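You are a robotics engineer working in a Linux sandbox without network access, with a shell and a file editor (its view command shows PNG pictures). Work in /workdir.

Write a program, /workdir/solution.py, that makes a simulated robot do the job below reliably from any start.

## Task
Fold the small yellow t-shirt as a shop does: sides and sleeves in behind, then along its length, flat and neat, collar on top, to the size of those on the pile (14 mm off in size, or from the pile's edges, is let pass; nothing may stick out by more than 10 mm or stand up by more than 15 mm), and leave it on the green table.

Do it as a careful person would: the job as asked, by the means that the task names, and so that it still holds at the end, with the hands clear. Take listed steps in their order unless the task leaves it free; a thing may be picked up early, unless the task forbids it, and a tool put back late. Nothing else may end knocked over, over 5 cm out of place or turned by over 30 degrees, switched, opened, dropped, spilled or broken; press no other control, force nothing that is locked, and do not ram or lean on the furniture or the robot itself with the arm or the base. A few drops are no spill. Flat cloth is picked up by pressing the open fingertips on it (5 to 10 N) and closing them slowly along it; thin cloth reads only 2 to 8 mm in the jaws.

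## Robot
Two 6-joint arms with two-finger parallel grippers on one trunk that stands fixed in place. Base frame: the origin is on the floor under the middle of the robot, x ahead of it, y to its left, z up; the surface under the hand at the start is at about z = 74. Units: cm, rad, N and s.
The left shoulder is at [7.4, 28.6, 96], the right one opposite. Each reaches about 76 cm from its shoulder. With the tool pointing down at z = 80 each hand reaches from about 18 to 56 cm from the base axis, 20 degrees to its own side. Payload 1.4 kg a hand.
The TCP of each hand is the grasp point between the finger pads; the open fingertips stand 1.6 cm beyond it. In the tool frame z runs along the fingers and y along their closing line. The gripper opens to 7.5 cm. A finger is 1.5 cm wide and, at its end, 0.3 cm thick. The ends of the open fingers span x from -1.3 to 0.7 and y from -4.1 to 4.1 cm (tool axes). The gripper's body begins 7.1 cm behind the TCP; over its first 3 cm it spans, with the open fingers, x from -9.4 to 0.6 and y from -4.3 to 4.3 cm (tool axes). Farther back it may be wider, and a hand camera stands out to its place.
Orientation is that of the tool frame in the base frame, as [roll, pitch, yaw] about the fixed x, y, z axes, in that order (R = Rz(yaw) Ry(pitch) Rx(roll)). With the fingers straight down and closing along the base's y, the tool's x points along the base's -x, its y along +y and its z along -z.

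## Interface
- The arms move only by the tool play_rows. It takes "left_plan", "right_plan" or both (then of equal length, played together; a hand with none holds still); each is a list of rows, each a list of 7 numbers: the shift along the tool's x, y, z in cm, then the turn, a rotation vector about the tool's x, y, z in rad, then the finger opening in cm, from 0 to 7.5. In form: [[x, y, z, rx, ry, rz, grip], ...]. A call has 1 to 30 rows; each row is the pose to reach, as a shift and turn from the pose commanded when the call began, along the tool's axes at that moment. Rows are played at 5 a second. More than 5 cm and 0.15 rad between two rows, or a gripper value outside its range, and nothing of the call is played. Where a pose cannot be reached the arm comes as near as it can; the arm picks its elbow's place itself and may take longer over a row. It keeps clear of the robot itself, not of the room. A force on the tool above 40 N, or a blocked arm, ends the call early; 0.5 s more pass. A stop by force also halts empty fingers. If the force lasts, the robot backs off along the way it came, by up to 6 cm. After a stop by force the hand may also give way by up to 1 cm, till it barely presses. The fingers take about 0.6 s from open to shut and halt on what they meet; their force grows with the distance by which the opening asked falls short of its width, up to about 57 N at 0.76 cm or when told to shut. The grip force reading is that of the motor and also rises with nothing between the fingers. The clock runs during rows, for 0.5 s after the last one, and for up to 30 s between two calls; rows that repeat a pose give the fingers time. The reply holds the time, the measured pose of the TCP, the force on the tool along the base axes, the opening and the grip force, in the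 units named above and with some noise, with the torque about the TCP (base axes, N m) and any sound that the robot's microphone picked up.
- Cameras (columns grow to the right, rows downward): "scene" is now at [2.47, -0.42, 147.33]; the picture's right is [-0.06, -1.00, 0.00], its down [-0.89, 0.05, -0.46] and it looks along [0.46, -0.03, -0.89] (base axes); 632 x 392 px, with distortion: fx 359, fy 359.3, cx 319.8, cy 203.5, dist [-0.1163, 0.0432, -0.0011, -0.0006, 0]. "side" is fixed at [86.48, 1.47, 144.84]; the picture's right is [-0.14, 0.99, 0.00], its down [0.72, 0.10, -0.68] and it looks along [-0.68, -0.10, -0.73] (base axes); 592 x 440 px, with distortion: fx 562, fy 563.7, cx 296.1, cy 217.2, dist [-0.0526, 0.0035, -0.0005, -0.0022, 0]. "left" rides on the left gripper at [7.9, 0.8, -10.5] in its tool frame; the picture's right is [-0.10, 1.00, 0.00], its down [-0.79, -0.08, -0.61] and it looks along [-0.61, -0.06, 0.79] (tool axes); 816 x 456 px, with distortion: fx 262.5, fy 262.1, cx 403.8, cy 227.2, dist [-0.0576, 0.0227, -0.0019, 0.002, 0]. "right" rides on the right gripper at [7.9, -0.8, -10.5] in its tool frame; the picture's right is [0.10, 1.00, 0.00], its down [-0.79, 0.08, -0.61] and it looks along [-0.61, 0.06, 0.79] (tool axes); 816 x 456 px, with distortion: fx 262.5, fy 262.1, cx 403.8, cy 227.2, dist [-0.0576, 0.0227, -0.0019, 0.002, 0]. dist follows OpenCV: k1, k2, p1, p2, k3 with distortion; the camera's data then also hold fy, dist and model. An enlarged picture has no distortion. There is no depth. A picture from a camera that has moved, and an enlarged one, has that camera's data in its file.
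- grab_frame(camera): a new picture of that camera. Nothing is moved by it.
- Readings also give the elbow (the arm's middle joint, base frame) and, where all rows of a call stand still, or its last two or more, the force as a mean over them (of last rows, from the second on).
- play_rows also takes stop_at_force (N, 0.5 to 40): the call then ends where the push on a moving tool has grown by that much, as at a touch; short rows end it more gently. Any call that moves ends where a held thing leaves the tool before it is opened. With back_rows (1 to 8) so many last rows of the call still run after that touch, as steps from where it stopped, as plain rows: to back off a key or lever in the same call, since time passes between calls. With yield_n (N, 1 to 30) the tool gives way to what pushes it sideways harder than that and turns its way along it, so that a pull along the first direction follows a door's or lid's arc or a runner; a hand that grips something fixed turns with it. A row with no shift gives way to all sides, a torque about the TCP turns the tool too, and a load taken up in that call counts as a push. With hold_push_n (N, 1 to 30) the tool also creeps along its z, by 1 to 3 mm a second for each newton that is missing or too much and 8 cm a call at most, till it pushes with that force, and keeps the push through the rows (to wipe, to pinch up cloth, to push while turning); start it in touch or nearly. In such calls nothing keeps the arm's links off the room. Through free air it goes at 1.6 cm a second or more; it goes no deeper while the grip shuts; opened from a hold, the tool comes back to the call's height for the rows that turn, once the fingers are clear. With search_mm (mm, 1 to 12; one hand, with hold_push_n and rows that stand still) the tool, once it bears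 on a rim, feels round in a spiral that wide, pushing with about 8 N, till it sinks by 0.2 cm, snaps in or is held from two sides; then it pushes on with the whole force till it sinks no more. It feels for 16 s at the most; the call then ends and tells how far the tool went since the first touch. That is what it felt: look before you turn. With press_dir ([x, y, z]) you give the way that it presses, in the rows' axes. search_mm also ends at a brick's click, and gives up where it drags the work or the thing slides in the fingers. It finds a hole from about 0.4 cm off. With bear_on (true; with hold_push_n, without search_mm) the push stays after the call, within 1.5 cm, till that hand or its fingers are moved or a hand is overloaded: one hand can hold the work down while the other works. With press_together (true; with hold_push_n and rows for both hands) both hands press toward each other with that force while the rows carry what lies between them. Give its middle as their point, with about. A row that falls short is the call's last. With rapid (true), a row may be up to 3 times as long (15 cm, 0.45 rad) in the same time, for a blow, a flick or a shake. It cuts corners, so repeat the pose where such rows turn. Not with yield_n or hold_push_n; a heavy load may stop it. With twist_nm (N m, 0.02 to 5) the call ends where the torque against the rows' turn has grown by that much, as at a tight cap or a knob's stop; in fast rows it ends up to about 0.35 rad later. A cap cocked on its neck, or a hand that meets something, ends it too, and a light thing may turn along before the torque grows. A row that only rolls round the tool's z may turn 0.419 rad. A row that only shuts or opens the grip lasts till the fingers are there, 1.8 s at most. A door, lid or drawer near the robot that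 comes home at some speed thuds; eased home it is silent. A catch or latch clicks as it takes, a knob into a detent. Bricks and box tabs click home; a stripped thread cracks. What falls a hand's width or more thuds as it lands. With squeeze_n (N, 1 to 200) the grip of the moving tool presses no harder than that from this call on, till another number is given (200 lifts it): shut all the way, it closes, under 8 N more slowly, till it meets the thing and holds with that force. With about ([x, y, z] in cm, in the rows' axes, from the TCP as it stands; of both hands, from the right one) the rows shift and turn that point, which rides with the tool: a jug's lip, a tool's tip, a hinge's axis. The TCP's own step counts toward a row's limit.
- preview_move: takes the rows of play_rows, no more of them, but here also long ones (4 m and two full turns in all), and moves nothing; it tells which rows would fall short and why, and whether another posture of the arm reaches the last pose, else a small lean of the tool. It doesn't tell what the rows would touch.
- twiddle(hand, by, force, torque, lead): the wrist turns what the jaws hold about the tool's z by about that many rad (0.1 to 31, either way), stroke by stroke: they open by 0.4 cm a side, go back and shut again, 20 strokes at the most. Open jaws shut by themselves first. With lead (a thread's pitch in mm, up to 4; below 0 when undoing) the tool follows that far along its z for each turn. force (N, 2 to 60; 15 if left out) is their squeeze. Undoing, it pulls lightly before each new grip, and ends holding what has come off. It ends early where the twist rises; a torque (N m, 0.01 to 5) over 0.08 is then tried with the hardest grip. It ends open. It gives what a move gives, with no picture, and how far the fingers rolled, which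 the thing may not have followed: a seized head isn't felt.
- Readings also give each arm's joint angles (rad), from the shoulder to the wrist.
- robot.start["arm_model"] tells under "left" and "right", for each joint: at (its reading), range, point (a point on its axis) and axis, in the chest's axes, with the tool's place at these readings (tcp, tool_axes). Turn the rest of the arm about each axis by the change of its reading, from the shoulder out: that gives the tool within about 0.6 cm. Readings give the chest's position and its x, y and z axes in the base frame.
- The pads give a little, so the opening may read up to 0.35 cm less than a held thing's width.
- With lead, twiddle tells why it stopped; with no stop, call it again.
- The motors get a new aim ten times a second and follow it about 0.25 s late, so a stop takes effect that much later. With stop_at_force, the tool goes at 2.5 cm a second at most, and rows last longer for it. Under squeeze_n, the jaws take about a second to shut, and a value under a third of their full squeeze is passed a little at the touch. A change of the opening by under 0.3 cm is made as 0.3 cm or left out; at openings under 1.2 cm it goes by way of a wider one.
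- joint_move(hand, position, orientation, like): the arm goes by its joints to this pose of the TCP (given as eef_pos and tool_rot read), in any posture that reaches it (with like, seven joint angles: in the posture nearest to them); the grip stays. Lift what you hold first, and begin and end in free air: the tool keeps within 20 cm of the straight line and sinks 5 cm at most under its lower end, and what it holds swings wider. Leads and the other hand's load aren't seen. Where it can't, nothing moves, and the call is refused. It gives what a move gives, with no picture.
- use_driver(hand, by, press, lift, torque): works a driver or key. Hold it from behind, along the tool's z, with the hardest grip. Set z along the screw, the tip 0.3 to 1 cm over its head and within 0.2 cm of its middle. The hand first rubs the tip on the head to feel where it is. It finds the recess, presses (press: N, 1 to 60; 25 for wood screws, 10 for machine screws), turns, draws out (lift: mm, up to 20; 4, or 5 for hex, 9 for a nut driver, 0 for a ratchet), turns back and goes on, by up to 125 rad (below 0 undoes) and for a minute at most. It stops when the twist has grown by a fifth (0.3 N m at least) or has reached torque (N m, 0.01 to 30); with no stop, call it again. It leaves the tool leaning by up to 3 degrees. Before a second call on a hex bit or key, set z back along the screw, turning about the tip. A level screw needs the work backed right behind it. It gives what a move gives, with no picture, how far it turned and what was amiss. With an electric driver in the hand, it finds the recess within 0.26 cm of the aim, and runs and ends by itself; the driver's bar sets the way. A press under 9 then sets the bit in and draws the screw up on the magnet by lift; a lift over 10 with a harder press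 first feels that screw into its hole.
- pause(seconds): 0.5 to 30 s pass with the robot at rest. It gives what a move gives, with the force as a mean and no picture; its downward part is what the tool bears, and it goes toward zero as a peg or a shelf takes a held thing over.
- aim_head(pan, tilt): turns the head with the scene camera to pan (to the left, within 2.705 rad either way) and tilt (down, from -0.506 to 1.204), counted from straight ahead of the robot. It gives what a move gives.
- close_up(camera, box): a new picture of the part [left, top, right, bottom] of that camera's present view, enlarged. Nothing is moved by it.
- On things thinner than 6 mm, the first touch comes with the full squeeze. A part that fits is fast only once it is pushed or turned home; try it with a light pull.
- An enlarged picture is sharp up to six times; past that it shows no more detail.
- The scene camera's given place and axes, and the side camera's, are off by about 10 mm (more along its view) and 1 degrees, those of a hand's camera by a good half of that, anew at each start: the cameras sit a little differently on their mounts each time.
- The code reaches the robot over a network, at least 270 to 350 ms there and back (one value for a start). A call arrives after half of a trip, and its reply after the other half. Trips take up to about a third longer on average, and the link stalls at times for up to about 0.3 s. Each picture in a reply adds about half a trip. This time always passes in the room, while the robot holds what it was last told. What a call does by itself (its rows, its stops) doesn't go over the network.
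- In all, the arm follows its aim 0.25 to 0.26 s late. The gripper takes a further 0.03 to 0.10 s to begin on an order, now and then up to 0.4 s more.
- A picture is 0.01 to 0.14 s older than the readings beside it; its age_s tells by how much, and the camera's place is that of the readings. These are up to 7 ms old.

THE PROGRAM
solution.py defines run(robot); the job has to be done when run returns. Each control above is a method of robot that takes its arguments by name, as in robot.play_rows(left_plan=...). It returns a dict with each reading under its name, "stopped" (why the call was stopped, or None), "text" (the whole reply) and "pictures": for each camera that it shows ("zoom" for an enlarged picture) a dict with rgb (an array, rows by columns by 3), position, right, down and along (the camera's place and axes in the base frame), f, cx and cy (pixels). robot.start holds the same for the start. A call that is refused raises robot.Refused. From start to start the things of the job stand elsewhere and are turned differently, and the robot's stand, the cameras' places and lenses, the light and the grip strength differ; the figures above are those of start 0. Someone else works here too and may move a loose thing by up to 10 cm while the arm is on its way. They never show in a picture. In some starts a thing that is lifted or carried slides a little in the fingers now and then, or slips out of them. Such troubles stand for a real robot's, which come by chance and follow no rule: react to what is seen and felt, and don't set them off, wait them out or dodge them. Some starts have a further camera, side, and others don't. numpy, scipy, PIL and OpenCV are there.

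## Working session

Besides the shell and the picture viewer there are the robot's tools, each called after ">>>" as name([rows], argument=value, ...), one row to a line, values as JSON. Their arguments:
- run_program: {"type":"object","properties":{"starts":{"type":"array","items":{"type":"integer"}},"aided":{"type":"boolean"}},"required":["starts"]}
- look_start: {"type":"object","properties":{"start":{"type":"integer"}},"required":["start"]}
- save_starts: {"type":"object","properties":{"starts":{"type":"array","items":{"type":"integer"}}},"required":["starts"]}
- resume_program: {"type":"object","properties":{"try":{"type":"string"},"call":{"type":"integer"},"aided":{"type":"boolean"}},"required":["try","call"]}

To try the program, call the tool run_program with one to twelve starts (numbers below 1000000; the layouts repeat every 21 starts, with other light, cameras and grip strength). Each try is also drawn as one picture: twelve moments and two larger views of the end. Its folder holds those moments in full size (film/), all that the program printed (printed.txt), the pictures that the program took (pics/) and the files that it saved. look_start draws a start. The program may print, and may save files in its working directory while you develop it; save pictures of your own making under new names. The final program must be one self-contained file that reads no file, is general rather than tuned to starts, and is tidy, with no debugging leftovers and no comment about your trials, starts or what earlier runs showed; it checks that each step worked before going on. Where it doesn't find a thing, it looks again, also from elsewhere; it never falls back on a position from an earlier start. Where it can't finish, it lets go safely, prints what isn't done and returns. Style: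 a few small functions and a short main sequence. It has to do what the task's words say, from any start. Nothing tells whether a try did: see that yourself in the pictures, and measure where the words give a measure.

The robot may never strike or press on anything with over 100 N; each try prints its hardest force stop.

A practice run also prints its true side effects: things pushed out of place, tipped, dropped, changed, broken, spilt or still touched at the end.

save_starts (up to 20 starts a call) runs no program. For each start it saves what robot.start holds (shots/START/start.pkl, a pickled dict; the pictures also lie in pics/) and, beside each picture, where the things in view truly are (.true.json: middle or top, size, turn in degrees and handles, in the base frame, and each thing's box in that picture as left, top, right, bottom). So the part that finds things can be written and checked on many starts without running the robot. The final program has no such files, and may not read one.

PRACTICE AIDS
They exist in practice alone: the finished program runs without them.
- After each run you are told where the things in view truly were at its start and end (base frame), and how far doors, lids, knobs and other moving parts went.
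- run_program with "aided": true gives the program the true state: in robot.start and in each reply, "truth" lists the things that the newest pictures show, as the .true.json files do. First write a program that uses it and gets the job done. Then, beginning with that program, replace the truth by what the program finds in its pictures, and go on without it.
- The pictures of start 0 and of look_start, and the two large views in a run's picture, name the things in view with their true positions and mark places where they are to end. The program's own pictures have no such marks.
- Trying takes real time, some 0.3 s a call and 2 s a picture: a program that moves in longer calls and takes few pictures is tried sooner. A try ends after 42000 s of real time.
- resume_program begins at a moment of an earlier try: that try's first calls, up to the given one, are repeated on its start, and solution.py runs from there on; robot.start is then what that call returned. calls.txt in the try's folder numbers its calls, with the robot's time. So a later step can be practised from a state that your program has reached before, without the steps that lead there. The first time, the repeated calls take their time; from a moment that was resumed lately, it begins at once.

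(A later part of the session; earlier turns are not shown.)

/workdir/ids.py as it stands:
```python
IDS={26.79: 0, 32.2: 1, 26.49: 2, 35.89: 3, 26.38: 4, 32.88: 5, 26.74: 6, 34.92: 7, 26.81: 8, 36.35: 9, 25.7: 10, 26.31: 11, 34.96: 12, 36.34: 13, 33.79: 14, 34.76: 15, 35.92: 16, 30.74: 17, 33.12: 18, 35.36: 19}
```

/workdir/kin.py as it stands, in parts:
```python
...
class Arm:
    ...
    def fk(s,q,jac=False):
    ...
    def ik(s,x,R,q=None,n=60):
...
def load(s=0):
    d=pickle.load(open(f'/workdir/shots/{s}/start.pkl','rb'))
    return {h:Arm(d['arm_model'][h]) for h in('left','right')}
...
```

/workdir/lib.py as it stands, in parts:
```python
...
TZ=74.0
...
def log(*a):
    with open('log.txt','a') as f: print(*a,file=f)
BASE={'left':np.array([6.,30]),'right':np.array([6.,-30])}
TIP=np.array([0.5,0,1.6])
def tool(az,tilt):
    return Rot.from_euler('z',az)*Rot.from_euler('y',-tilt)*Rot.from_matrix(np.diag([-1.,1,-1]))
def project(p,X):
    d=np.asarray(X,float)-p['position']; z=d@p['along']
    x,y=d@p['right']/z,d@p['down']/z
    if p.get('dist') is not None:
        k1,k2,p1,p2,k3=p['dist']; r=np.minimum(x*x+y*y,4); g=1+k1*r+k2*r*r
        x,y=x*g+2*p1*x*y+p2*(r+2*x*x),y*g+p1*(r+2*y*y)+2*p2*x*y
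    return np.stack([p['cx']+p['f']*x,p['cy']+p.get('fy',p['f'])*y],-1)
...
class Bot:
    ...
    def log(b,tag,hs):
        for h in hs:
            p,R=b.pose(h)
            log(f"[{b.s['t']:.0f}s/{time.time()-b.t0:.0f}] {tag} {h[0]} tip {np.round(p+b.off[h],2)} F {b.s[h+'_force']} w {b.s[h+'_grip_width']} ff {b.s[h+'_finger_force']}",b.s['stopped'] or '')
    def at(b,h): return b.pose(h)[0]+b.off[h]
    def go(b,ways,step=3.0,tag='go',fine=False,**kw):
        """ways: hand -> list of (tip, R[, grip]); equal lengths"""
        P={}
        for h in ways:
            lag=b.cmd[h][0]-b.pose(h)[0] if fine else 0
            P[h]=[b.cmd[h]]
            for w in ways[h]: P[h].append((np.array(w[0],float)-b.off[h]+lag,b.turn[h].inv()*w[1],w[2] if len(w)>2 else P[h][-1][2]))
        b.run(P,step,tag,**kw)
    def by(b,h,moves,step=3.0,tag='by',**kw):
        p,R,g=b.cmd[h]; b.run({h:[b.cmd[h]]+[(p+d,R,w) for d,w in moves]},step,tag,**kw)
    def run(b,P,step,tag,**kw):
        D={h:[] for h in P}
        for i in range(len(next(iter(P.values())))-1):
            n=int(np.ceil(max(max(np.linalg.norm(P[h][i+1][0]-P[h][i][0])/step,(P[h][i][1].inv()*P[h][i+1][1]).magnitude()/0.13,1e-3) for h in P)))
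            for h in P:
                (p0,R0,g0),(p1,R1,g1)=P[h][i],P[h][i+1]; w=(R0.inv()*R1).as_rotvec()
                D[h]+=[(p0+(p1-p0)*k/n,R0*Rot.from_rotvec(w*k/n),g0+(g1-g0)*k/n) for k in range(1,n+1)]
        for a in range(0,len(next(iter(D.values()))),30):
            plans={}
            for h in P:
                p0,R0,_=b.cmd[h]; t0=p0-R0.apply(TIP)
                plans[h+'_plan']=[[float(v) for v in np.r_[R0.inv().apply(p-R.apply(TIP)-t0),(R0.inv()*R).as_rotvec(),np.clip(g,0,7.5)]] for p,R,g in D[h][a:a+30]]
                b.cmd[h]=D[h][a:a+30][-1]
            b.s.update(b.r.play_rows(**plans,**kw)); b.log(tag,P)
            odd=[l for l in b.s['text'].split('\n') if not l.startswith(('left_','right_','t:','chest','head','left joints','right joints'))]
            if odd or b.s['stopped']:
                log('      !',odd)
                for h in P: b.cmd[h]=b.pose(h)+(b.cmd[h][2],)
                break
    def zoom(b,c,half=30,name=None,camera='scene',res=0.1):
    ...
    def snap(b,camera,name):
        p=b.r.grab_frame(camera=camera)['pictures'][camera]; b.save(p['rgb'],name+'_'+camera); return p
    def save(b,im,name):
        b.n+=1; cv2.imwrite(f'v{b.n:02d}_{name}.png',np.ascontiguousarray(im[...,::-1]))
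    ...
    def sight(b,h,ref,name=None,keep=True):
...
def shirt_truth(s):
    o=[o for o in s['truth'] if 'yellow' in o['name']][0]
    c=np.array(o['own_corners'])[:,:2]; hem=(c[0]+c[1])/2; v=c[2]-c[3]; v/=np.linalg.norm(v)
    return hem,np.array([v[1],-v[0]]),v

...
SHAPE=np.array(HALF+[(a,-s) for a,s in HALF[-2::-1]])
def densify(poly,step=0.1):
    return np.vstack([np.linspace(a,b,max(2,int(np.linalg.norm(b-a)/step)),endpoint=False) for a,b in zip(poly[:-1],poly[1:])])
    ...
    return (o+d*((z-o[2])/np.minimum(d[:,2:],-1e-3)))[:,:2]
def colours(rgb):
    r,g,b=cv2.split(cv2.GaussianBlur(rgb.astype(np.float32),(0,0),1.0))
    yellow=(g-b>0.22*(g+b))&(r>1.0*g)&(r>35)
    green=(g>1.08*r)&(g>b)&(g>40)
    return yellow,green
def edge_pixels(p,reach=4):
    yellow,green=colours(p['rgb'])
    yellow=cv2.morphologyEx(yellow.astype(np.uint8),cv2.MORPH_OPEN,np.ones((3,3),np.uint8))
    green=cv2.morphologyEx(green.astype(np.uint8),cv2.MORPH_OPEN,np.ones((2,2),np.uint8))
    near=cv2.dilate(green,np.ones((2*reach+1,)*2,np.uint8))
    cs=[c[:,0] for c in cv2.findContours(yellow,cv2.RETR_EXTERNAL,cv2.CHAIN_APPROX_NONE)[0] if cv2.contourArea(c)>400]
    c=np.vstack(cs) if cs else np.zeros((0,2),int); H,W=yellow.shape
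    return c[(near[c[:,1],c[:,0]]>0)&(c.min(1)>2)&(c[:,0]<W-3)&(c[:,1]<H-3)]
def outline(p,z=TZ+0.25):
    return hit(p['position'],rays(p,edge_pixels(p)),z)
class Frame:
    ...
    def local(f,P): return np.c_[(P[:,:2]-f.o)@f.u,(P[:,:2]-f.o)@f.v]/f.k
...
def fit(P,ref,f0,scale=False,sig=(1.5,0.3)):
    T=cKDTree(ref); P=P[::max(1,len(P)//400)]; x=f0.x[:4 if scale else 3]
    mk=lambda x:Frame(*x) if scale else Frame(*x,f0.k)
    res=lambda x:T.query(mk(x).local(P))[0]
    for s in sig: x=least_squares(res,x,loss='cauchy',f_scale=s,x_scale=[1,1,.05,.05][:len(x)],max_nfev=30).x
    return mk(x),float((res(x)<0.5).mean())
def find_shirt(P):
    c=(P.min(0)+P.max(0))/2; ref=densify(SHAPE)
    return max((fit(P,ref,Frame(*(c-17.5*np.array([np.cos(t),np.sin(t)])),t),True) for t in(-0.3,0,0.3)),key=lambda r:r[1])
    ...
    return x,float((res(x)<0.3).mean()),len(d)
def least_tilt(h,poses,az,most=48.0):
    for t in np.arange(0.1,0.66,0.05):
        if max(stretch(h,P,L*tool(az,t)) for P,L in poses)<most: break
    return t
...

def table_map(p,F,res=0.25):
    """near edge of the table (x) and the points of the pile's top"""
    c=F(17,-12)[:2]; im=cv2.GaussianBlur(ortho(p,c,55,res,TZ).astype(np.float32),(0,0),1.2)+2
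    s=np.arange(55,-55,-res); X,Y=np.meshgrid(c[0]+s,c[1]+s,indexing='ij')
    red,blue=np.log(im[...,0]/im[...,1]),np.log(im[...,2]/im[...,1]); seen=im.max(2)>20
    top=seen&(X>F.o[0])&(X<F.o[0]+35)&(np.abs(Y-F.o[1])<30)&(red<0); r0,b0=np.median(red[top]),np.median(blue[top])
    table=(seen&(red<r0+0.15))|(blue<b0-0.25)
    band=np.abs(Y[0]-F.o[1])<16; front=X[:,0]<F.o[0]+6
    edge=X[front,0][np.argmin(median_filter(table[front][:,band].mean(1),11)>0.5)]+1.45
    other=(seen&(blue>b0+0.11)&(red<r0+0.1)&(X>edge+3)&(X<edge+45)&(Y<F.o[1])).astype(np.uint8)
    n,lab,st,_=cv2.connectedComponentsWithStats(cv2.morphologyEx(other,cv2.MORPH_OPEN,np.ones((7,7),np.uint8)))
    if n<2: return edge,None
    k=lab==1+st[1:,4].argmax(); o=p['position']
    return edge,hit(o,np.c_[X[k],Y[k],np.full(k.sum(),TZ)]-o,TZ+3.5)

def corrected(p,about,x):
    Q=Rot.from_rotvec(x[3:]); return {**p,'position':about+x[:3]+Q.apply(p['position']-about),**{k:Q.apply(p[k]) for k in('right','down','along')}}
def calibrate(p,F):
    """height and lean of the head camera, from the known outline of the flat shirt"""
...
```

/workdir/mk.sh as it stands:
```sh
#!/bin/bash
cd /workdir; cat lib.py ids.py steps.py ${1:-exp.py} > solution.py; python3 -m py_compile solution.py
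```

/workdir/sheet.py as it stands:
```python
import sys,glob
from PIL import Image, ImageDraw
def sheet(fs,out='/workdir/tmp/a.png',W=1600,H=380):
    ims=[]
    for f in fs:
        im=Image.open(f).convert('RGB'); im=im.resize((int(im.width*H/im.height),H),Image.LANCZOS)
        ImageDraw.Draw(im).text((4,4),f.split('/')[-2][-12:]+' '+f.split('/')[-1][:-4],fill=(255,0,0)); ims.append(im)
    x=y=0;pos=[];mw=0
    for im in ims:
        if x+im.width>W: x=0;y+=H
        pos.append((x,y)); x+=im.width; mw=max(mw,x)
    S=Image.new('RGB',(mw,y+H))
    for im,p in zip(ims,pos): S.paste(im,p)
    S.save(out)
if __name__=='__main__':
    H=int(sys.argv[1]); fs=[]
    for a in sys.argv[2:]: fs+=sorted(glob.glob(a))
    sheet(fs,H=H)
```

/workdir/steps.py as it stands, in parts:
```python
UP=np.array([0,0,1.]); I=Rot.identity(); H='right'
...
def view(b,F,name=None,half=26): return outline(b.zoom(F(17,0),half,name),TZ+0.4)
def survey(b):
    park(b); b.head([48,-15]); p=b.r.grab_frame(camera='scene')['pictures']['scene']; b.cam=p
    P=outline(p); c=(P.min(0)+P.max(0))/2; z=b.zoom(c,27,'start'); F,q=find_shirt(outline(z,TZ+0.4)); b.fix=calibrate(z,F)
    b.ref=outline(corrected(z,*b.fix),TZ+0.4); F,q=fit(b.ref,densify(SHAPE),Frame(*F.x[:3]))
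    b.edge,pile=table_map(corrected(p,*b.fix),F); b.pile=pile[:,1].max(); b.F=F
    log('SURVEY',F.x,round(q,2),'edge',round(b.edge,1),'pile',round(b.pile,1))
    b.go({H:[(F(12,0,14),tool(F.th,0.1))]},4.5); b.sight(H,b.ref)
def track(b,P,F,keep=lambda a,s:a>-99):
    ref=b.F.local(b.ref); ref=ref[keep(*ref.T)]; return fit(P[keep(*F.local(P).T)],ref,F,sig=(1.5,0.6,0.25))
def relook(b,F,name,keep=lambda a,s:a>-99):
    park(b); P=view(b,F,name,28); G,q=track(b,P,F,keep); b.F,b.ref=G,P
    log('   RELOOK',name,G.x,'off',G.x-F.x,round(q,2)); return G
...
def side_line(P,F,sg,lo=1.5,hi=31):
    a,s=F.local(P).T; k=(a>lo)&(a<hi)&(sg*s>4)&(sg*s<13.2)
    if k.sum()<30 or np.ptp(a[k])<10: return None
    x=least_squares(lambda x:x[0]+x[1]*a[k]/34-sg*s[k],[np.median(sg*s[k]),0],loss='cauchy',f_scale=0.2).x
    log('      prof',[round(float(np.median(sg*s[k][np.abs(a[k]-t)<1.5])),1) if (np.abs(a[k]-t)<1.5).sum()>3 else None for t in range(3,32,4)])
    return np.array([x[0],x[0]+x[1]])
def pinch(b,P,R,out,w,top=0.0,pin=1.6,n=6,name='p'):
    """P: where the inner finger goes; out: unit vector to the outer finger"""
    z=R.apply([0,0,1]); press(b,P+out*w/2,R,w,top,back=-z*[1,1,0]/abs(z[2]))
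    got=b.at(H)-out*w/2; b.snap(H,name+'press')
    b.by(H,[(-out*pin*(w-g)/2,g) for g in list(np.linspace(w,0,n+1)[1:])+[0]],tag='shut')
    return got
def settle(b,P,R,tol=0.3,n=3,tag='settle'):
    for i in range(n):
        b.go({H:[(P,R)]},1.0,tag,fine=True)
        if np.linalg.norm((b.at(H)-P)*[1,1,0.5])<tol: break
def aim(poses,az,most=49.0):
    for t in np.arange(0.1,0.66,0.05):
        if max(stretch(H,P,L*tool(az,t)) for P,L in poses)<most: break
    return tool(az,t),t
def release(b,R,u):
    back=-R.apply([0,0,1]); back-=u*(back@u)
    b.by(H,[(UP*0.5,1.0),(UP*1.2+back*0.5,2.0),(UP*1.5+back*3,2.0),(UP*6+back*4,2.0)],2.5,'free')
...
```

View /workdir/tmp/a.png

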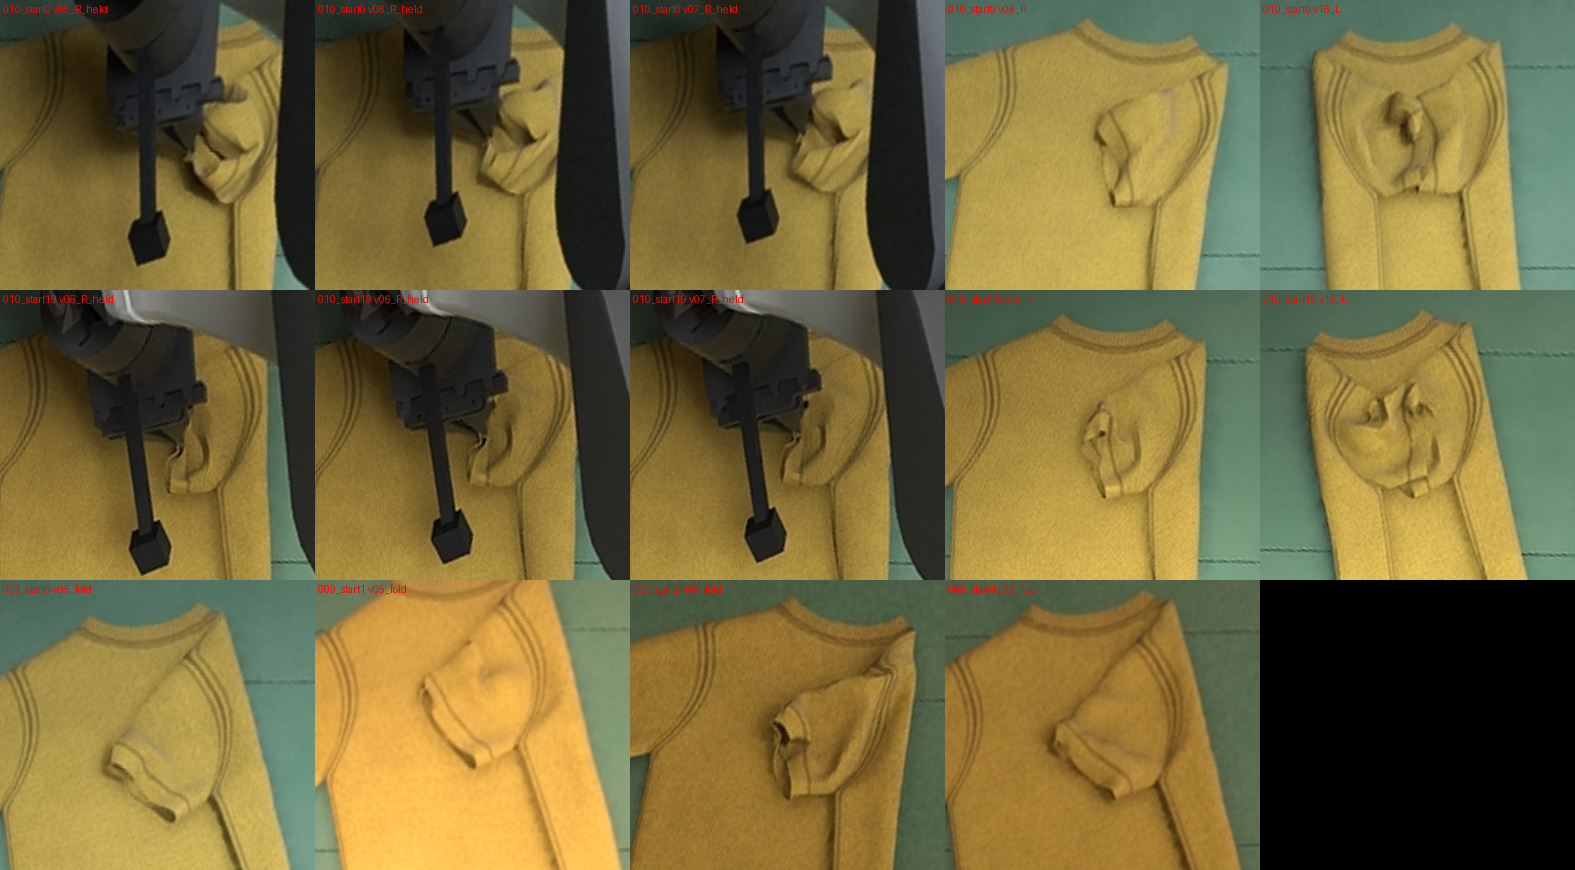

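View /workdir/runs/010_start0/film.png

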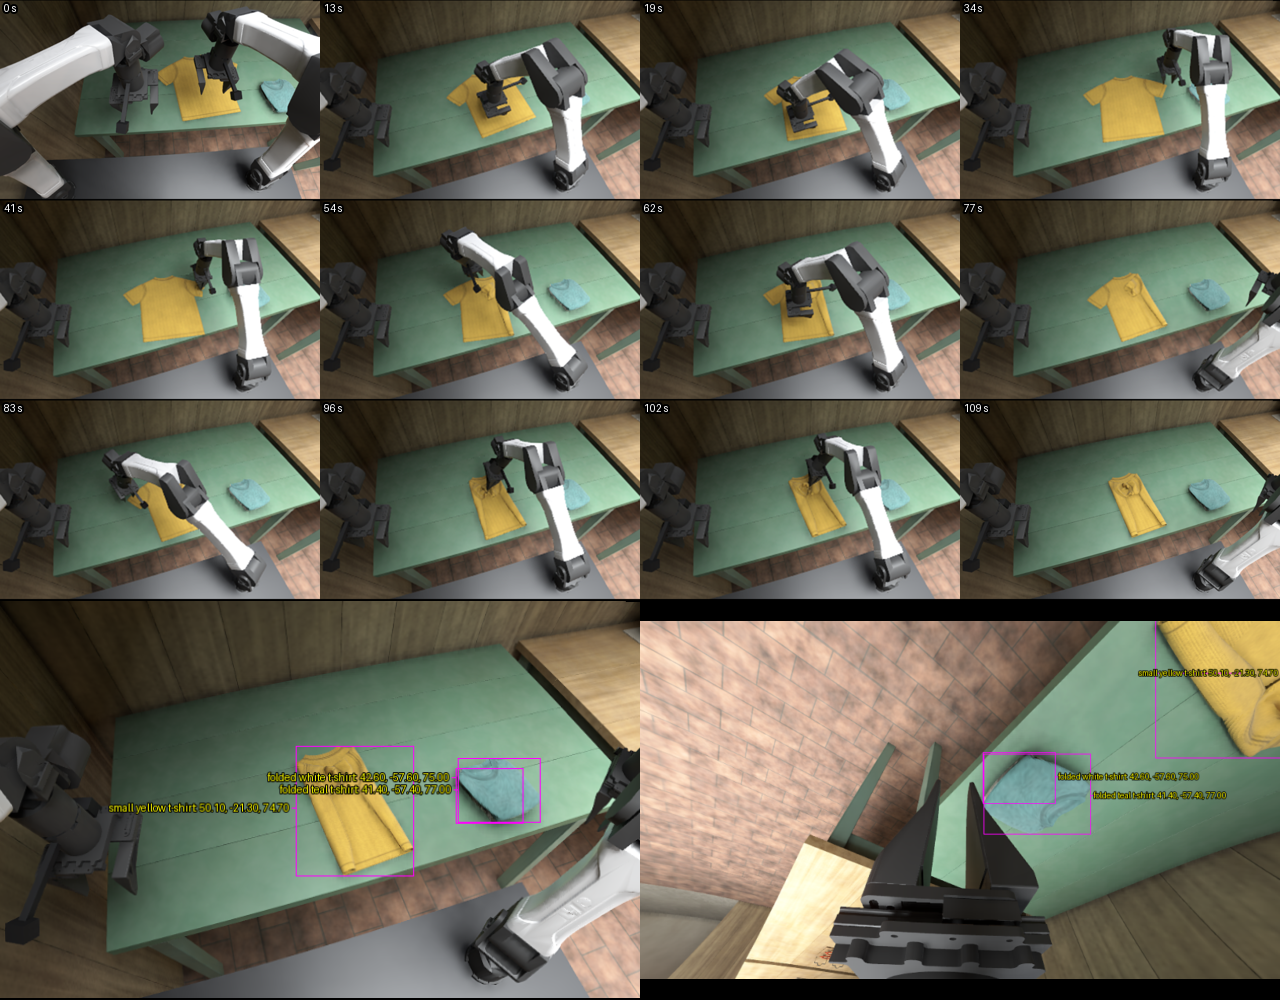

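```bash
cd /workdir && for k in 0 1 2 4 18 19; do echo $k $(grep -h "truth fold" runs/009_start$k/log.txt | sed 's/.*top_z.: \([0-9.]*\).*/\1/') $(grep -h -E "FLIP|PICK|PLACE" runs/009_start$k/log.txt | cut -c1-60) $(grep -h "shut" runs/009_start$k/log.txt | sed 's/.* w /w /'); done; grep -h "shut" runs/010_start*/log.txt | sed 's/.* w /w /' | xargs; grep -h -o "top_z.: [0-9.]*" runs/006_start15/printed.txt | xargs; python3 sheet.py 300 'runs/006_start15/v0[3-7]*' 'runs/010_start0/v04*' 'runs/010_start19/v04*'
```

```text
0 76.5 FLIP -1 tilt 0.3 23.7 17.8 (-1.2, -2.2, 0) 0.7 1.6 PICK [ 24.29 -17.84] shift [ 0.51 -1.19 0.01 0. ] 1.0 PLACE [24.51 0.68] 1.9 LINE [10.88 6.71 2.05 32. ] sh w 0.17 ff 56.9
1 76.5 FLIP -1 tilt 0.35 25.2 18.7 (-1.2, -2.2, 0) 0.7 1.6 PICK [ 25.79 -18.9 ] shift [ 0.98 -1.52 0.03 0. ] 1.0 PLACE [26.17 1.8 ] 1.8 LINE [ 8.74 7.07 2.1 31.9 ] sh w 0.26 ff 54.4
2 77.4 FLIP -1 tilt 0.5 23.7 17.8 (-2.5, -3, 0) 0.7 1.6 PICK [ 24.56 -17.83] shift [ 0.21 -1.43 0.02 0. ] 1.0 PLACE [24.47 0.87] 1.6 LINE [ 9.09 6.71 2.05 31.89] sh w 0.2 ff 55.8
4 76.2 FLIP -1 tilt 0.3 25.2 18.7 (-2.5, -3, 0) 0.7 1.6 PICK [ 26.11 -19.14] shift [ 0.6 -1.1 0.01 0. ] 1.0 PLACE [26.32 2.19] 1.8 LINE [10.68 7.19 2.04 31.81] sh w 0.2 ff 51.5
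18 77.3 FLIP -1 tilt 0.65 23.7 17.8 (-1.2, -2.2, 0) 0.5 1.6 PICK [ 25.14 -17.61] shift [ 0.52 -1.17 0.04 0. ] 1.0 PLACE [25.2 0.63] 2.0 LINE [ 9.92 7.61 2.09 31.93] sh w 0.23 ff 51.5
19 76.4 FLIP -1 tilt 0.6 25.2 18.7 (-1.2, -2.2, 0) 0.5 1.6 PICK [ 27.04 -18.87] shift [ 0.95 -2.19 0.06 0. ] 1.0 PLACE [27.14 1.86] 1.5 LINE [ 7.89 7.75 2.06 31.85] sh w 0.14 ff 57.4
w 0.17 ff 56.7 w 0.17 ff 57.5 w 0.16 ff 56.2 w 0.24 ff 18.8 w 0.25 ff 50.1 w 0.19 ff 49.9 w 0.2 ff 58.0 w 0.2 ff 58.2 w 0.2 ff 55.8 w 0.17 ff 56.0 w 0.19 ff 57.7 w 0.15 ff 58.3xargs: unmatched single quote; by default quotes are special to xargs unless you use the -0 option
```

View /workdir/tmp/a.png

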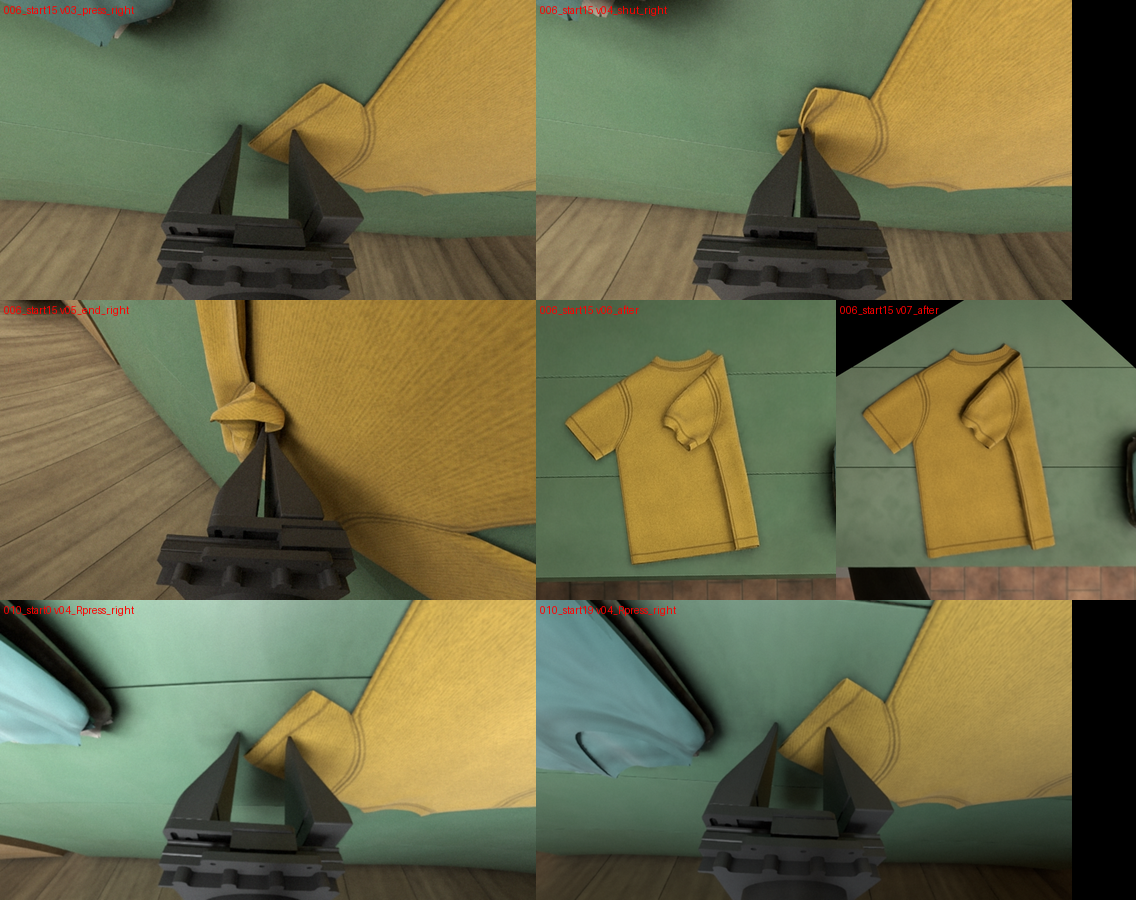

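>>> save_starts(starts=[37,58,79,100,121,142,163,184,205,226,247,268])

```text
shots/37: start.pkl, pics/000_scene.true.json, pics/000_right.true.json, pics/000_left.true.json, pics/000_side.true.json
shots/58: start.pkl, pics/000_scene.true.json, pics/000_right.true.json, pics/000_left.true.json, pics/000_side.true.json
shots/79: start.pkl, pics/000_scene.true.json, pics/000_right.true.json, pics/000_left.true.json, pics/000_side.true.json
shots/100: start.pkl, pics/000_scene.true.json, pics/000_right.true.json, pics/000_left.true.json, pics/000_side.true.json
shots/121: start.pkl, pics/000_scene.true.json, pics/000_right.true.json, pics/000_left.true.json, pics/000_side.true.json
shots/142: start.pkl, pics/000_scene.true.json, pics/000_right.true.json, pics/000_left.true.json, pics/000_side.true.json
shots/163: start.pkl, pics/000_scene.true.json, pics/000_right.true.json, pics/000_left.true.json, pics/000_side.true.json
shots/184: start.pkl, pics/000_scene.true.json, pics/000_right.true.json, pics/000_left.true.json, pics/000_side.true.json
shots/205: start.pkl, pics/000_scene.true.json, pics/000_right.true.json, pics/000_left.true.json, pics/000_side.true.json
shots/226: start.pkl, pics/000_scene.true.json, pics/000_right.true.json, pics/000_left.true.json, pics/000_side.true.json
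shots/247: start.pkl, pics/000_scene.true.json, pics/000_right.true.json, pics/000_left.true.json, pics/000_side.true.json
shots/268: start.pkl, pics/000_scene.true.json, pics/000_right.true.json, pics/000_left.true.json, pics/000_side.true.json
```

```bash
cd /workdir && python3 - <<'E'
import pickle,numpy as np
np.set_printoptions(precision=3,suppress=True)
from kin import *
d=pickle.load(open('shots/0/start.pkl','rb')); m=d['arm_model']['right']
for k in m: print(k,np.array(m[k]).tolist())
A=load()['right']; x,R,J,P=A.fk(np.zeros(6),True); print(P,x,R,J[3:].T)
for s in (37,58,79,100,121,142,163,184,205,226,247,268,16,5,10):
    d=pickle.load(open(f'shots/{s}/start.pkl','rb')); print(s,d['left_eef_pos'],d['right_eef_pos'],d['chest position'],d['pictures']['scene']['f'],list(d['pictures']))
E
```

```text
at [0.31049, 0.27786, 0.0, 1.6242, 1.23098, 1.5619, 0.31049]
range [[-2.58309, 3.01942], [-1.53589, 2.05949], [0.0, 0.0], [0.03491, 3.05433], [-1.53589, 1.53589], [0.03491, 3.10669], [-2.05949, 2.05949]]
point [[6.0, -30.0, -4.09], [7.9, -29.39, 0.0], [7.9, -29.39, 0.0], [14.8, -27.17, 25.39], [38.72, -19.5, 23.09], [42.54, -18.27, 15.73], [38.79, -19.44, 12.16]]
axis [[0.0, 0.0, 1.0], [-0.3056, 0.9522, 0.0], [0.0, 0.0, 0.0], [-0.3056, 0.9522, 0.0], [-0.3056, 0.9522, 0.0], [-0.9521, -0.3056, -0.0085], [0.0054, 0.011, -0.9999]]
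slides [False, False, False, False, False, False, False]
tcp [34.47, -19.3, -0.96]
tool_axes [[-1.0, 0.0, -0.0054], [-0.0001, 0.9999, 0.011], [0.0054, 0.011, -0.9999]]
[[  6.    -30.     91.91 ]
 [  7.996 -30.     96.   ]
 [  8.001 -29.994 122.404]
 [  2.007 -30.001 146.906]
 [ -1.944 -29.998 154.3  ]
 [  2.015 -26.461 154.3  ]] [  6.405 -13.364 154.304] [[ 1. -0. -0.]
 [ 0.  0.  1.]
 [-0. -1.  0.]] [[ 0.  0.  1.]
 [-0.  1.  0.]
 [-0.  1.  0.]
 [-0.  1.  0.]
 [ 1.  0. -0.]
 [-0.  1.  0.]]
37 [35.77, 16.73, 95.16] [25.48, -9.66, 100.68] [-0.02, -0.01, 96.02] 357.0 ['scene', 'right', 'left', 'side']
58 [28.65, 17.05, 102.13] [31.83, -10.08, 95.14] [-0.0, -0.01, 96.01] 346.8 ['scene', 'right', 'left', 'side']
79 [35.91, 16.41, 95.2] [31.59, -10.82, 95.12] [-0.01, -0.0, 96.01] 326.3 ['scene', 'right', 'left', 'side']
100 [34.04, 19.97, 95.14] [25.61, -9.18, 101.74] [0.01, 0.01, 96.0] 277.2 ['scene', 'right', 'left', 'side']
121 [28.55, 17.18, 100.71] [26.69, -6.9, 97.45] [-0.01, 0.0, 95.99] 262.6 ['scene', 'right', 'left', 'side']
142 [36.32, 23.1, 95.13] [32.16, -8.97, 95.1] [0.0, 0.01, 95.99] 327.5 ['scene', 'right', 'left', 'side']
163 [30.5, 13.5, 99.91] [32.26, -8.61, 95.13] [0.01, -0.01, 95.98] 344.8 ['scene', 'right', 'left', 'side']
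184 [34.77, 18.98, 95.12] [26.14, -8.7, 101.77] [-0.01, 0.01, 96.0] 311.0 ['scene', 'right', 'left', 'side']
205 [34.17, 20.1, 95.12] [32.11, -10.0, 95.08] [0.02, 0.0, 96.0] 361.8 ['scene', 'right', 'left', 'side']
226 [33.08, 21.51, 97.87] [31.39, -11.42, 95.12] [0.01, -0.0, 95.99] 277.9 ['scene', 'right', 'left', 'side']
247 [32.62, 22.22, 99.88] [32.17, -8.88, 95.11] [-0.02, 0.01, 95.98] 312.9 ['scene', 'right', 'left', 'side']
268 [30.74, 13.03, 99.36] [31.12, -12.1, 100.2] [0.0, 0.01, 95.99] 352.2 ['scene', 'right', 'left', 'side']
16 [35.92, 16.34, 95.16] [31.59, -11.56, 95.08] [-0.01, -0.0, 96.0] 352.8 ['scene', 'right', 'left', 'side']
5 [32.88, 7.31, 95.14] [35.48, -17.39, 95.12] [0.0, -0.0, 96.0] 365.2 ['scene', 'right', 'left', 'side']
10 [25.7, 8.82, 100.66] [34.77, -18.57, 95.06] [-0.01, -0.01, 96.02] 329.2 ['scene', 'right', 'left', 'side']
```

```bash
cd /workdir && cat > tmp/t7.py <<'E'
import sys; sys.path.insert(0,'/workdir/tmp')
from t1 import *
import lib; lib.log=lambda *a:0
import glob
ims=[]
for k in(2,6,0):
    zs=sorted(glob.glob(f'/workdir/runs/010_start{k}/pics/*_zoom.png'))
    z=load(zs[0][:-4]); F,q=find_shirt(outline(z,TZ+0.4)); fx=calibrate(z,F)
    im=np.full((520,520,3),255,np.uint8)
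    for f,col in zip(zs[:2],((200,100,0),(0,0,255))):
        P=outline(corrected(load(f[:-4]),*fx),TZ+0.4); F,q=find_shirt(P); F,q=fit(P,densify(SHAPE),Frame(*F.x[:3])); print(k,F.x,q)
        for a,s in F.local(P): im[int(470-a*11),int(260-s*11)]=col
    ims.append(im)
cv2.imwrite('/workdir/tmp/a.png',np.hstack(ims))
E
python3 tmp/t7.py; grep -E "press|more|slide|rest|lift" runs/010_start2/log.txt | head -6;  grep -E "press|more|slide|rest|lift" runs/010_start0/log.txt | head -6
```

```text
2 [ 30.83 -15.4   -0.22   1.  ] 1.0
2 [ 27.04 -16.42  -0.03   1.  ] 0.9333333333333333
[17s/66] press r tip [ 38.45 -17.07  73.18] F [0.3, 0.5, 1.1] w 7.5 ff 0.0 
[18s/106] more r tip [ 38.46 -17.01  72.97] F [-0.6, 0.0, 4.8] w 7.5 ff 0.0 
[20s/194] slide r tip [ 35.1  -16.05  72.95] F [3.1, -0.2, 7.9] w 7.5 ff 0.0 
[22s/242] rest r tip [ 33.61 -15.98  72.95] F [3.6, 0.9, 7.4] w 7.5 ff 0.1 
[23s/276] lift r tip [ 33.52 -16.39  80.28] F [-0.3, 0.9, -0.4] w 7.5 ff 0.0 
[39s/360] press r tip [ 49.95 -36.69  73.96] F [0.1, 0.4, 5.6] w 4.0 ff 0.1 
[17s/86] press r tip [ 40.19 -23.15  74.2 ] F [-3.3, 0.0, 10.8] w 7.49 ff 0.0 
[19s/200] slide r tip [ 38.14 -17.6   74.43] F [0.1, -3.9, 9.8] w 7.49 ff 0.0 
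[20s/251] rest r tip [ 37.45 -15.94  74.42] F [0.8, -3.9, 9.9] w 7.49 ff 0.1 
[22s/339] lift r tip [ 37.2  -16.12  81.73] F [-0.2, 0.0, -0.8] w 7.49 ff 0.0 
[38s/401] press r tip [ 49.76 -38.65  74.02] F [-1.8, -1.5, 8.0] w 3.99 ff 0.0 
[66s/718] press r tip [ 41.05 -17.55  74.25] F [-2.8, 0.1, 8.1] w 7.49 ff 0.0 Traceback (most recent call last):
  File "/workdir/tmp/t7.py", line 12, in <module>
    for a,s in F.local(P): im[int(470-a*11),int(260-s*11)]=col
                           ~~^^^^^^^^^^^^^^^^^^^^^^^^^^^^^
IndexError: index 540 is out of bounds for axis 0 with size 520
```

View /workdir/tmp/a.png

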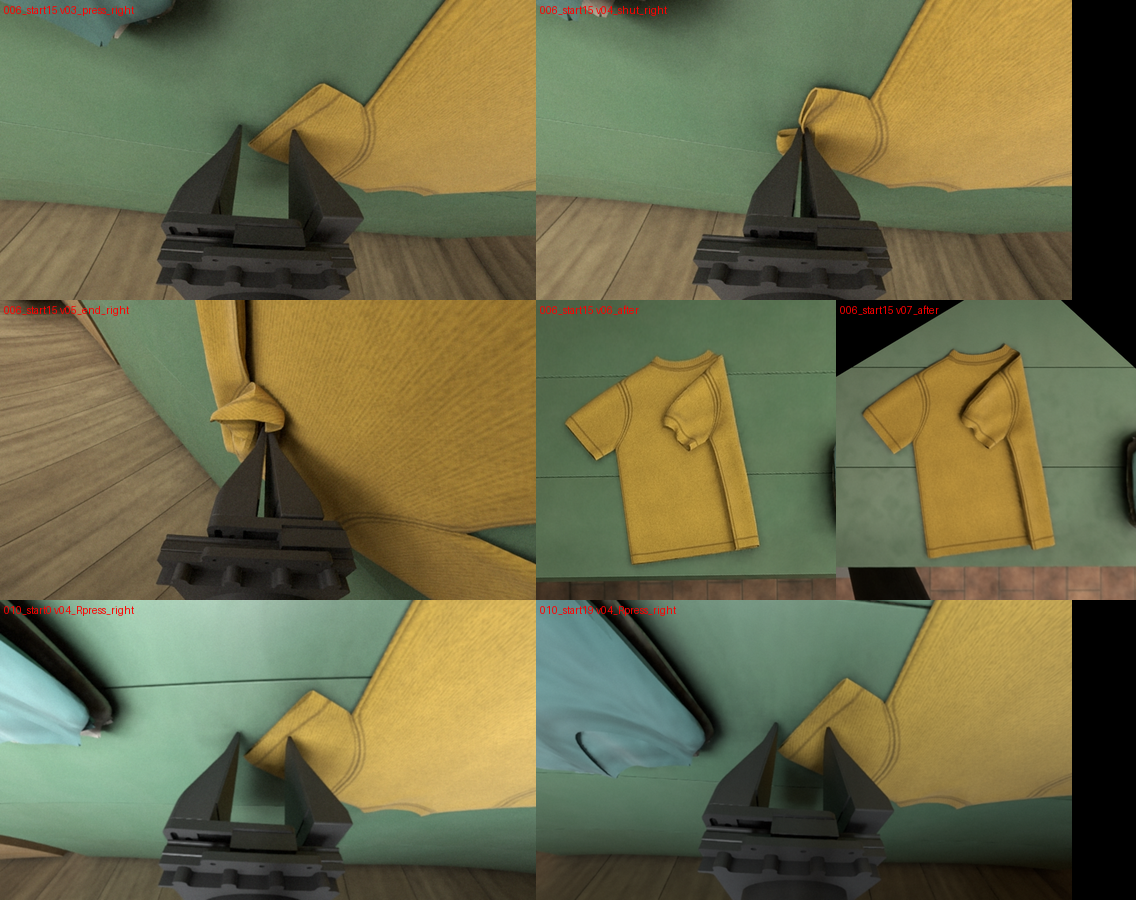

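```bash
cd /workdir && cat > tmp/t8.py <<'E'
import sys; sys.path.insert(0,'/workdir/tmp')
from t1 import *
import glob,os
rows=[]
for d in sorted(glob.glob('/workdir/shots/*'),key=lambda s:int(s.split('/')[-1])):
    o=[o for o in json.load(open(d+'/pics/000_scene.true.json'))['things'] if 'yellow' in o['name']][0]
    hem,u,v=shirt_truth({'truth':[o]}); out=[]
    for cam in('scene','right'):
        p=load(d+'/pics/000_'+cam); f=cv2.GaussianBlur(p['rgb'].astype(np.float32),(0,0),1)+1
        def col(Q,z=TZ):
            uv=project(p,np.c_[Q,np.full(len(Q),z)]).astype(int); k=(uv>=0).all(1)&(uv[:,0]<f.shape[1])&(uv[:,1]<f.shape[0]); c=f[uv[k,1],uv[k,0]]
            c=c[c.max(1)>45]
            return np.median(np.log(c[:,[0,2]]/c[:,[1]]),0) if len(c)>3 else np.full(2,np.nan)
        g=np.array([(a,s) for a in range(3,17,2) for s in range(-10,11,2)])
        y=col(hem+g[:,:1]*u+g[:,1:]*v); gr=colours(p['rgb'])[1]; c=f[gr]; t=np.median(np.log(c[:,[0,2]]/c[:,[1]]),0)
        fl=col(np.array([(x,yy) for x in range(35,50,2) for yy in range(-40,10,4)]),0) if cam=='scene' else np.zeros(2)
        out+=[y,t,y-t]+([fl-t] if cam=='scene' else [])
    rows.append(np.concatenate(out))
R=np.array(rows); print('scene: yellow, table, y-t, floor-t | hand: yellow, table, y-t  (log r/g, log b/g)')
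for q in(0,10,50,90,100): print(q,np.nanpercentile(R,q,axis=0))
E
python3 tmp/t8.py
```

```text
scene: yellow, table, y-t, floor-t | hand: yellow, table, y-t  (log r/g, log b/g)
0 [ 0.13 -0.9  -0.3  -0.31  0.26 -0.59  0.37  0.01  0.15 -0.89 -0.28 -0.32
  0.34 -0.6 ]
10 [ 0.16 -0.89 -0.26 -0.31  0.42 -0.58  0.41  0.02  0.17 -0.87 -0.27 -0.29
  0.41 -0.59]
50 [ 0.23 -0.83 -0.2  -0.28  0.44 -0.56  0.46  0.03  0.22 -0.83 -0.21 -0.26
  0.44 -0.57]
90 [ 0.27 -0.74 -0.16 -0.22  0.44 -0.49  0.48  0.05  0.26 -0.76 -0.17 -0.22
  0.45 -0.54]
100 [ 0.33 -0.6  -0.12 -0.14  0.45 -0.36  0.48  0.05  0.28 -0.71 -0.15 -0.18
  0.45 -0.48]
```

```bash
cd /workdir && python3 - <<'E'
import re
s=open('lib.py').read()
a=s.index("def colours(rgb):"); b=s.index("def edge_pixels")
s=s[:a]+'''def chroma(rgb):
    """redness and blueness against the green table's own colour, and where there is light enough to tell"""
    r,g,b=cv2.split(cv2.GaussianBlur(rgb.astype(np.float32),(0,0),1.0)+1)
    red,blue,lit=np.log(r/g),np.log(b/g),np.maximum(r,g)>32; table=lit&(red<-0.07)&(blue<-0.08)
    r0,b0=(np.median(red[table]),np.median(blue[table])) if table.sum()>200 else (-0.2,-0.27)
    return red-r0,blue-b0,lit
def colours(rgb):
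    red,blue,lit=chroma(rgb)
    return lit&(red>0.2)&(blue<-0.25),lit&(red<0.1)&(blue>-0.15)&(blue<0.12)
'''+s[b:]
a=s.index("def least_tilt"); b=s.index("def table_map")
s=s[:a]+'''def slack(h,tip,R):
    """how far the arm is from being stretched or at its wrist's stop (below 0: too near), and the normal of the arm's plane"""
    W=tip+R.apply([-4.39,0,-16.64]-TIP); r=np.r_[W[:2]-BASE[h],0]; r/=np.linalg.norm(r)
    z=R.apply([0,0,1]); link=np.arctan2(z@r,z[2])%(2*np.pi)
    x,y=np.linalg.norm(W[:2]-BASE[h])-2-7.4*np.sin(link),W[2]-96-7.4*np.cos(link); D=np.hypot(x,y)
    fore=np.arctan2(x,y)+np.arccos(np.clip((D*D+25.23**2-26.4**2)/(2*D*25.23),-1,1))+0.24
    return min((50.6-D)/10,1.48-(link-fore)),np.array([r[1],-r[0],0])
def eased(h,tip,R):
    """R, leant outward no more than it takes to reach the point"""
    m,n=slack(h,tip,R); Q=R
    for t in np.arange(0.02,0.9,0.02):
        if m>=0: break
        Q=Rot.from_rotvec(n*t)*R; m=slack(h,tip,Q)[0]
    return Q
'''+s[b:]
s=s.replace("""        D={h:[] for h in P}
""","""        D={h:[] for h in P}; P={h:P[h][:1]+[(p,eased(h,p,R),g) for p,R,g in P[h][1:]] for h in P}
""")
s=s.replace("magnitude()/0.13,1e-3)","magnitude()/0.12,1e-3)")
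open('lib.py','w').write(s)
s=open('steps.py').read()
a=s.index("def aim("); b=s.index("def release")
s=s[:a]+'''def aim(P,az,L=I,most=0.6):
    for t in np.arange(0.1,most+0.01,0.05):
        if slack(H,P-0,L*tool(az,t))[0]>0.08: break
    return t
'''+s[b:]
a=s.index("def release")
s=s[:a]+'''def release(b,R,way,sweep):
    back=-R.apply([0,0,1]); back=way*(back@way)+UP*back[2]
    if sweep: b.by(H,[(UP*0.3,1.0),(UP*0.6+way*0.5,1.6),(UP*0.9+way*5,1.6),(UP*7+way*7,1.6)],2,'free')
    else: b.by(H,[(UP*0.5,1.0),(UP*1.2+back*0.5,2.0),(UP*1.5+back*3,2.0),(UP*6+back*4,2.0)],2.5,'free')
def side_fold(b,sg,want=(8.15,8.15),a=23.7,s=17.8,w=4.0,dip=2.2,lean=0.45,high=0.6,z=1.5,yaw=0.0,sweep=False,name='side'):
    F=b.F; fl=np.mean(want); az=lambda k:F.th+sg*yaw*np.cos(np.pi*k)
    L=lambda k:Rot.from_rotvec(np.array([np.cos(az(k)),np.sin(az(k)),0])*sg*lean*k**1.5)
    t0=aim(F(a,sg*(s+2),1),az(0)); t1=aim(F(a+1.5,sg*(2*fl-s),3),az(1),L(1),0.4)
    R=lambda k:L(k)*tool(az(k),min(0.65,t0+(t1-t0)*k+yaw*np.sin(np.pi*k)))
    log('FOLD',sg,'tilts',round(t0,2),round(t1,2),a,s,'dip',dip,'high',high,'yaw',yaw,'lean',lean,'sweep',sweep)
    b.go({H:[(F(a,sg*(2*fl-s),9),R(1),w)]},4.5); b.sight(H,b.ref); place=b.off[H],b.turn[H]
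    out=R(0).apply([0,sg,0]); got=F.local(pinch(b,F(a,sg*s),R(0),out,w,name=name)[None])[0]; a,s=got[0],abs(got[1]); b.snap(H,name+'shut')
    r=s-fl; arc=lambda t:(F(a-dip*np.interp(t/np.pi,[0,.5,.8,1],[0,.55,1,.8]),sg*(fl+(r-3.5*t/np.pi)*np.cos(t)),1.5+(z-1)*t/np.pi+high*r*np.sin(t)),R(t/np.pi))
    b.go({H:[(b.at(H)+UP*2,R(0))]+[arc(t) for t in(0.6,1.0,1.4)]},3,'rise')
    keep=lambda a,s:(sg*s<5)
    F2,q=track(b,view(b,F),F,keep); log('   PICK',got,'shift',F2.x-F.x,round(q,2)); F=F2
    b.off[H],b.turn[H]=place
    b.go({H:[arc(t) for t in(1.8,2.2,2.55,2.85)]},3,'fall')
    A,S=a-0.3,2*fl-s+2.5; b.go({H:[(F(A,sg*S,z+0.5),R(1))]},1.5,'land',fine=True)
    for i in range(5):
        P=view(b,F); F,q=track(b,P,F,keep); line=side_line(P,F,sg); A,S=F.local(b.at(H)[None])[0]*[1,sg]
        log('   HELD',round(A-a,2),round(S-(2*fl-s),2),'z',round(b.at(H)[2]-TZ,1),'LINE',line,round(q,2))
        if line is None: break
        e=np.minimum(want-line,0)
        if e.min()>-0.25 or i==4: break
        dA=(e[1]-e[0])*2*r/34; dS=2*(e[1]-dA*(34-a)/(2*r)); k=min(0.85,2/np.hypot(dA,dS))
        settle(b,F(A+k*dA,sg*(S+k*dS),z),R(1),n=2)
    b.snap(H,name+'held'); oblique(b,F(24,0),name+'_sheld')
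    release(b,R(1),-R(1).apply([0,sg,0])*[1,1,0]/np.cos(lean),sweep); F=relook(b,F,name,keep); line=side_line(b.ref,F,sg); log('   DONE',name,line)
    oblique(b,F(24,0),name+'_side')
    return line
def oblique(b,c,name,half=14):
    if 'side' not in b.r.start['pictures']: return
    p=b.r.start['pictures']['side']; u,v=project(p,c); k=half*p['f']/np.linalg.norm(c-p['position'])
    b.save(b.r.close_up(camera='side',box=[int(max(0,u-k)),int(max(0,v-k)),int(min(p['rgb'].shape[1],u+k)),int(min(p['rgb'].shape[0],v+k))])['pictures']['zoom']['rgb'],name)
'''
open('steps.py','w').write(s)
import pickle,glob
ids={round(float(pickle.load(open(d+'/start.pkl','rb'))['pictures']['scene']['f']),1):int(d.split('/')[1]) for d in glob.glob('shots/*')}
print(len(ids),len(glob.glob('shots/*')))
ids={tuple(pickle.load(open(d+'/start.pkl','rb'))['left_eef_pos'][:2]):int(d.split('/')[1]) for d in glob.glob('shots/*')}
open('ids.py','w').write(f"IDS={ids}\ndef start_id(robot): return IDS[tuple(robot.start['left_eef_pos'][:2])]\n")
E
cat > exp.py <<'E'
def run(robot):
    i=(start_id(robot)-37)//21
    b=Bot(robot); survey(b)
    kw=[dict(a=23.7,s=17.9,yaw=0.53),dict(a=26.0,s=19.4),dict(a=25.45,s=19.0,yaw=0.53)][i//4]
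    side_fold(b,-1,name='R',lean=[0.45,0.85][i//2%2],sweep=i%2,z=[1.5,1.8][i//2%2],**kw)
E
./mk.sh; cat > tmp/t9.py <<'E'
import sys; sys.path.insert(0,'/workdir')
from lib import *
import kin
A=kin.load()['right']; rng=np.random.default_rng(0); bad=0;n=0
for i in range(300):
    P=np.array([rng.uniform(35,65),rng.uniform(-40,5),rng.uniform(75,88)]); R=Rot.from_rotvec([rng.uniform(-.8,.8),0,0])*tool(rng.uniform(-.5,.5),rng.uniform(0,.4))
    Q=eased('right',P,R); q,e=A.ik(P-Q.apply(TIP),Q.as_matrix(),n=200)
    if slack('right',P,Q)[0]>=0:
        n+=1
        if e>0.1: bad+=1; print(P,q,e)
print(bad,n)
import glob; sys.path.insert(0,'/workdir/tmp'); from t1 import load
for d in sorted(glob.glob('/workdir/runs/010_start*')):
    print([round(find_shirt(outline(load(f[:-4])))[1],2) for f in sorted(glob.glob(d+'/pics/*zoom.png'))[:2]],end=' ')
E
python3 tmp/t9.py
```

```text
32 32
0 298
[1.0, 1.0] [1.0, 1.0] [1.0, 1.0] [0.99, 1.0] [1.0, 1.0] [1.0, 1.0] 
```

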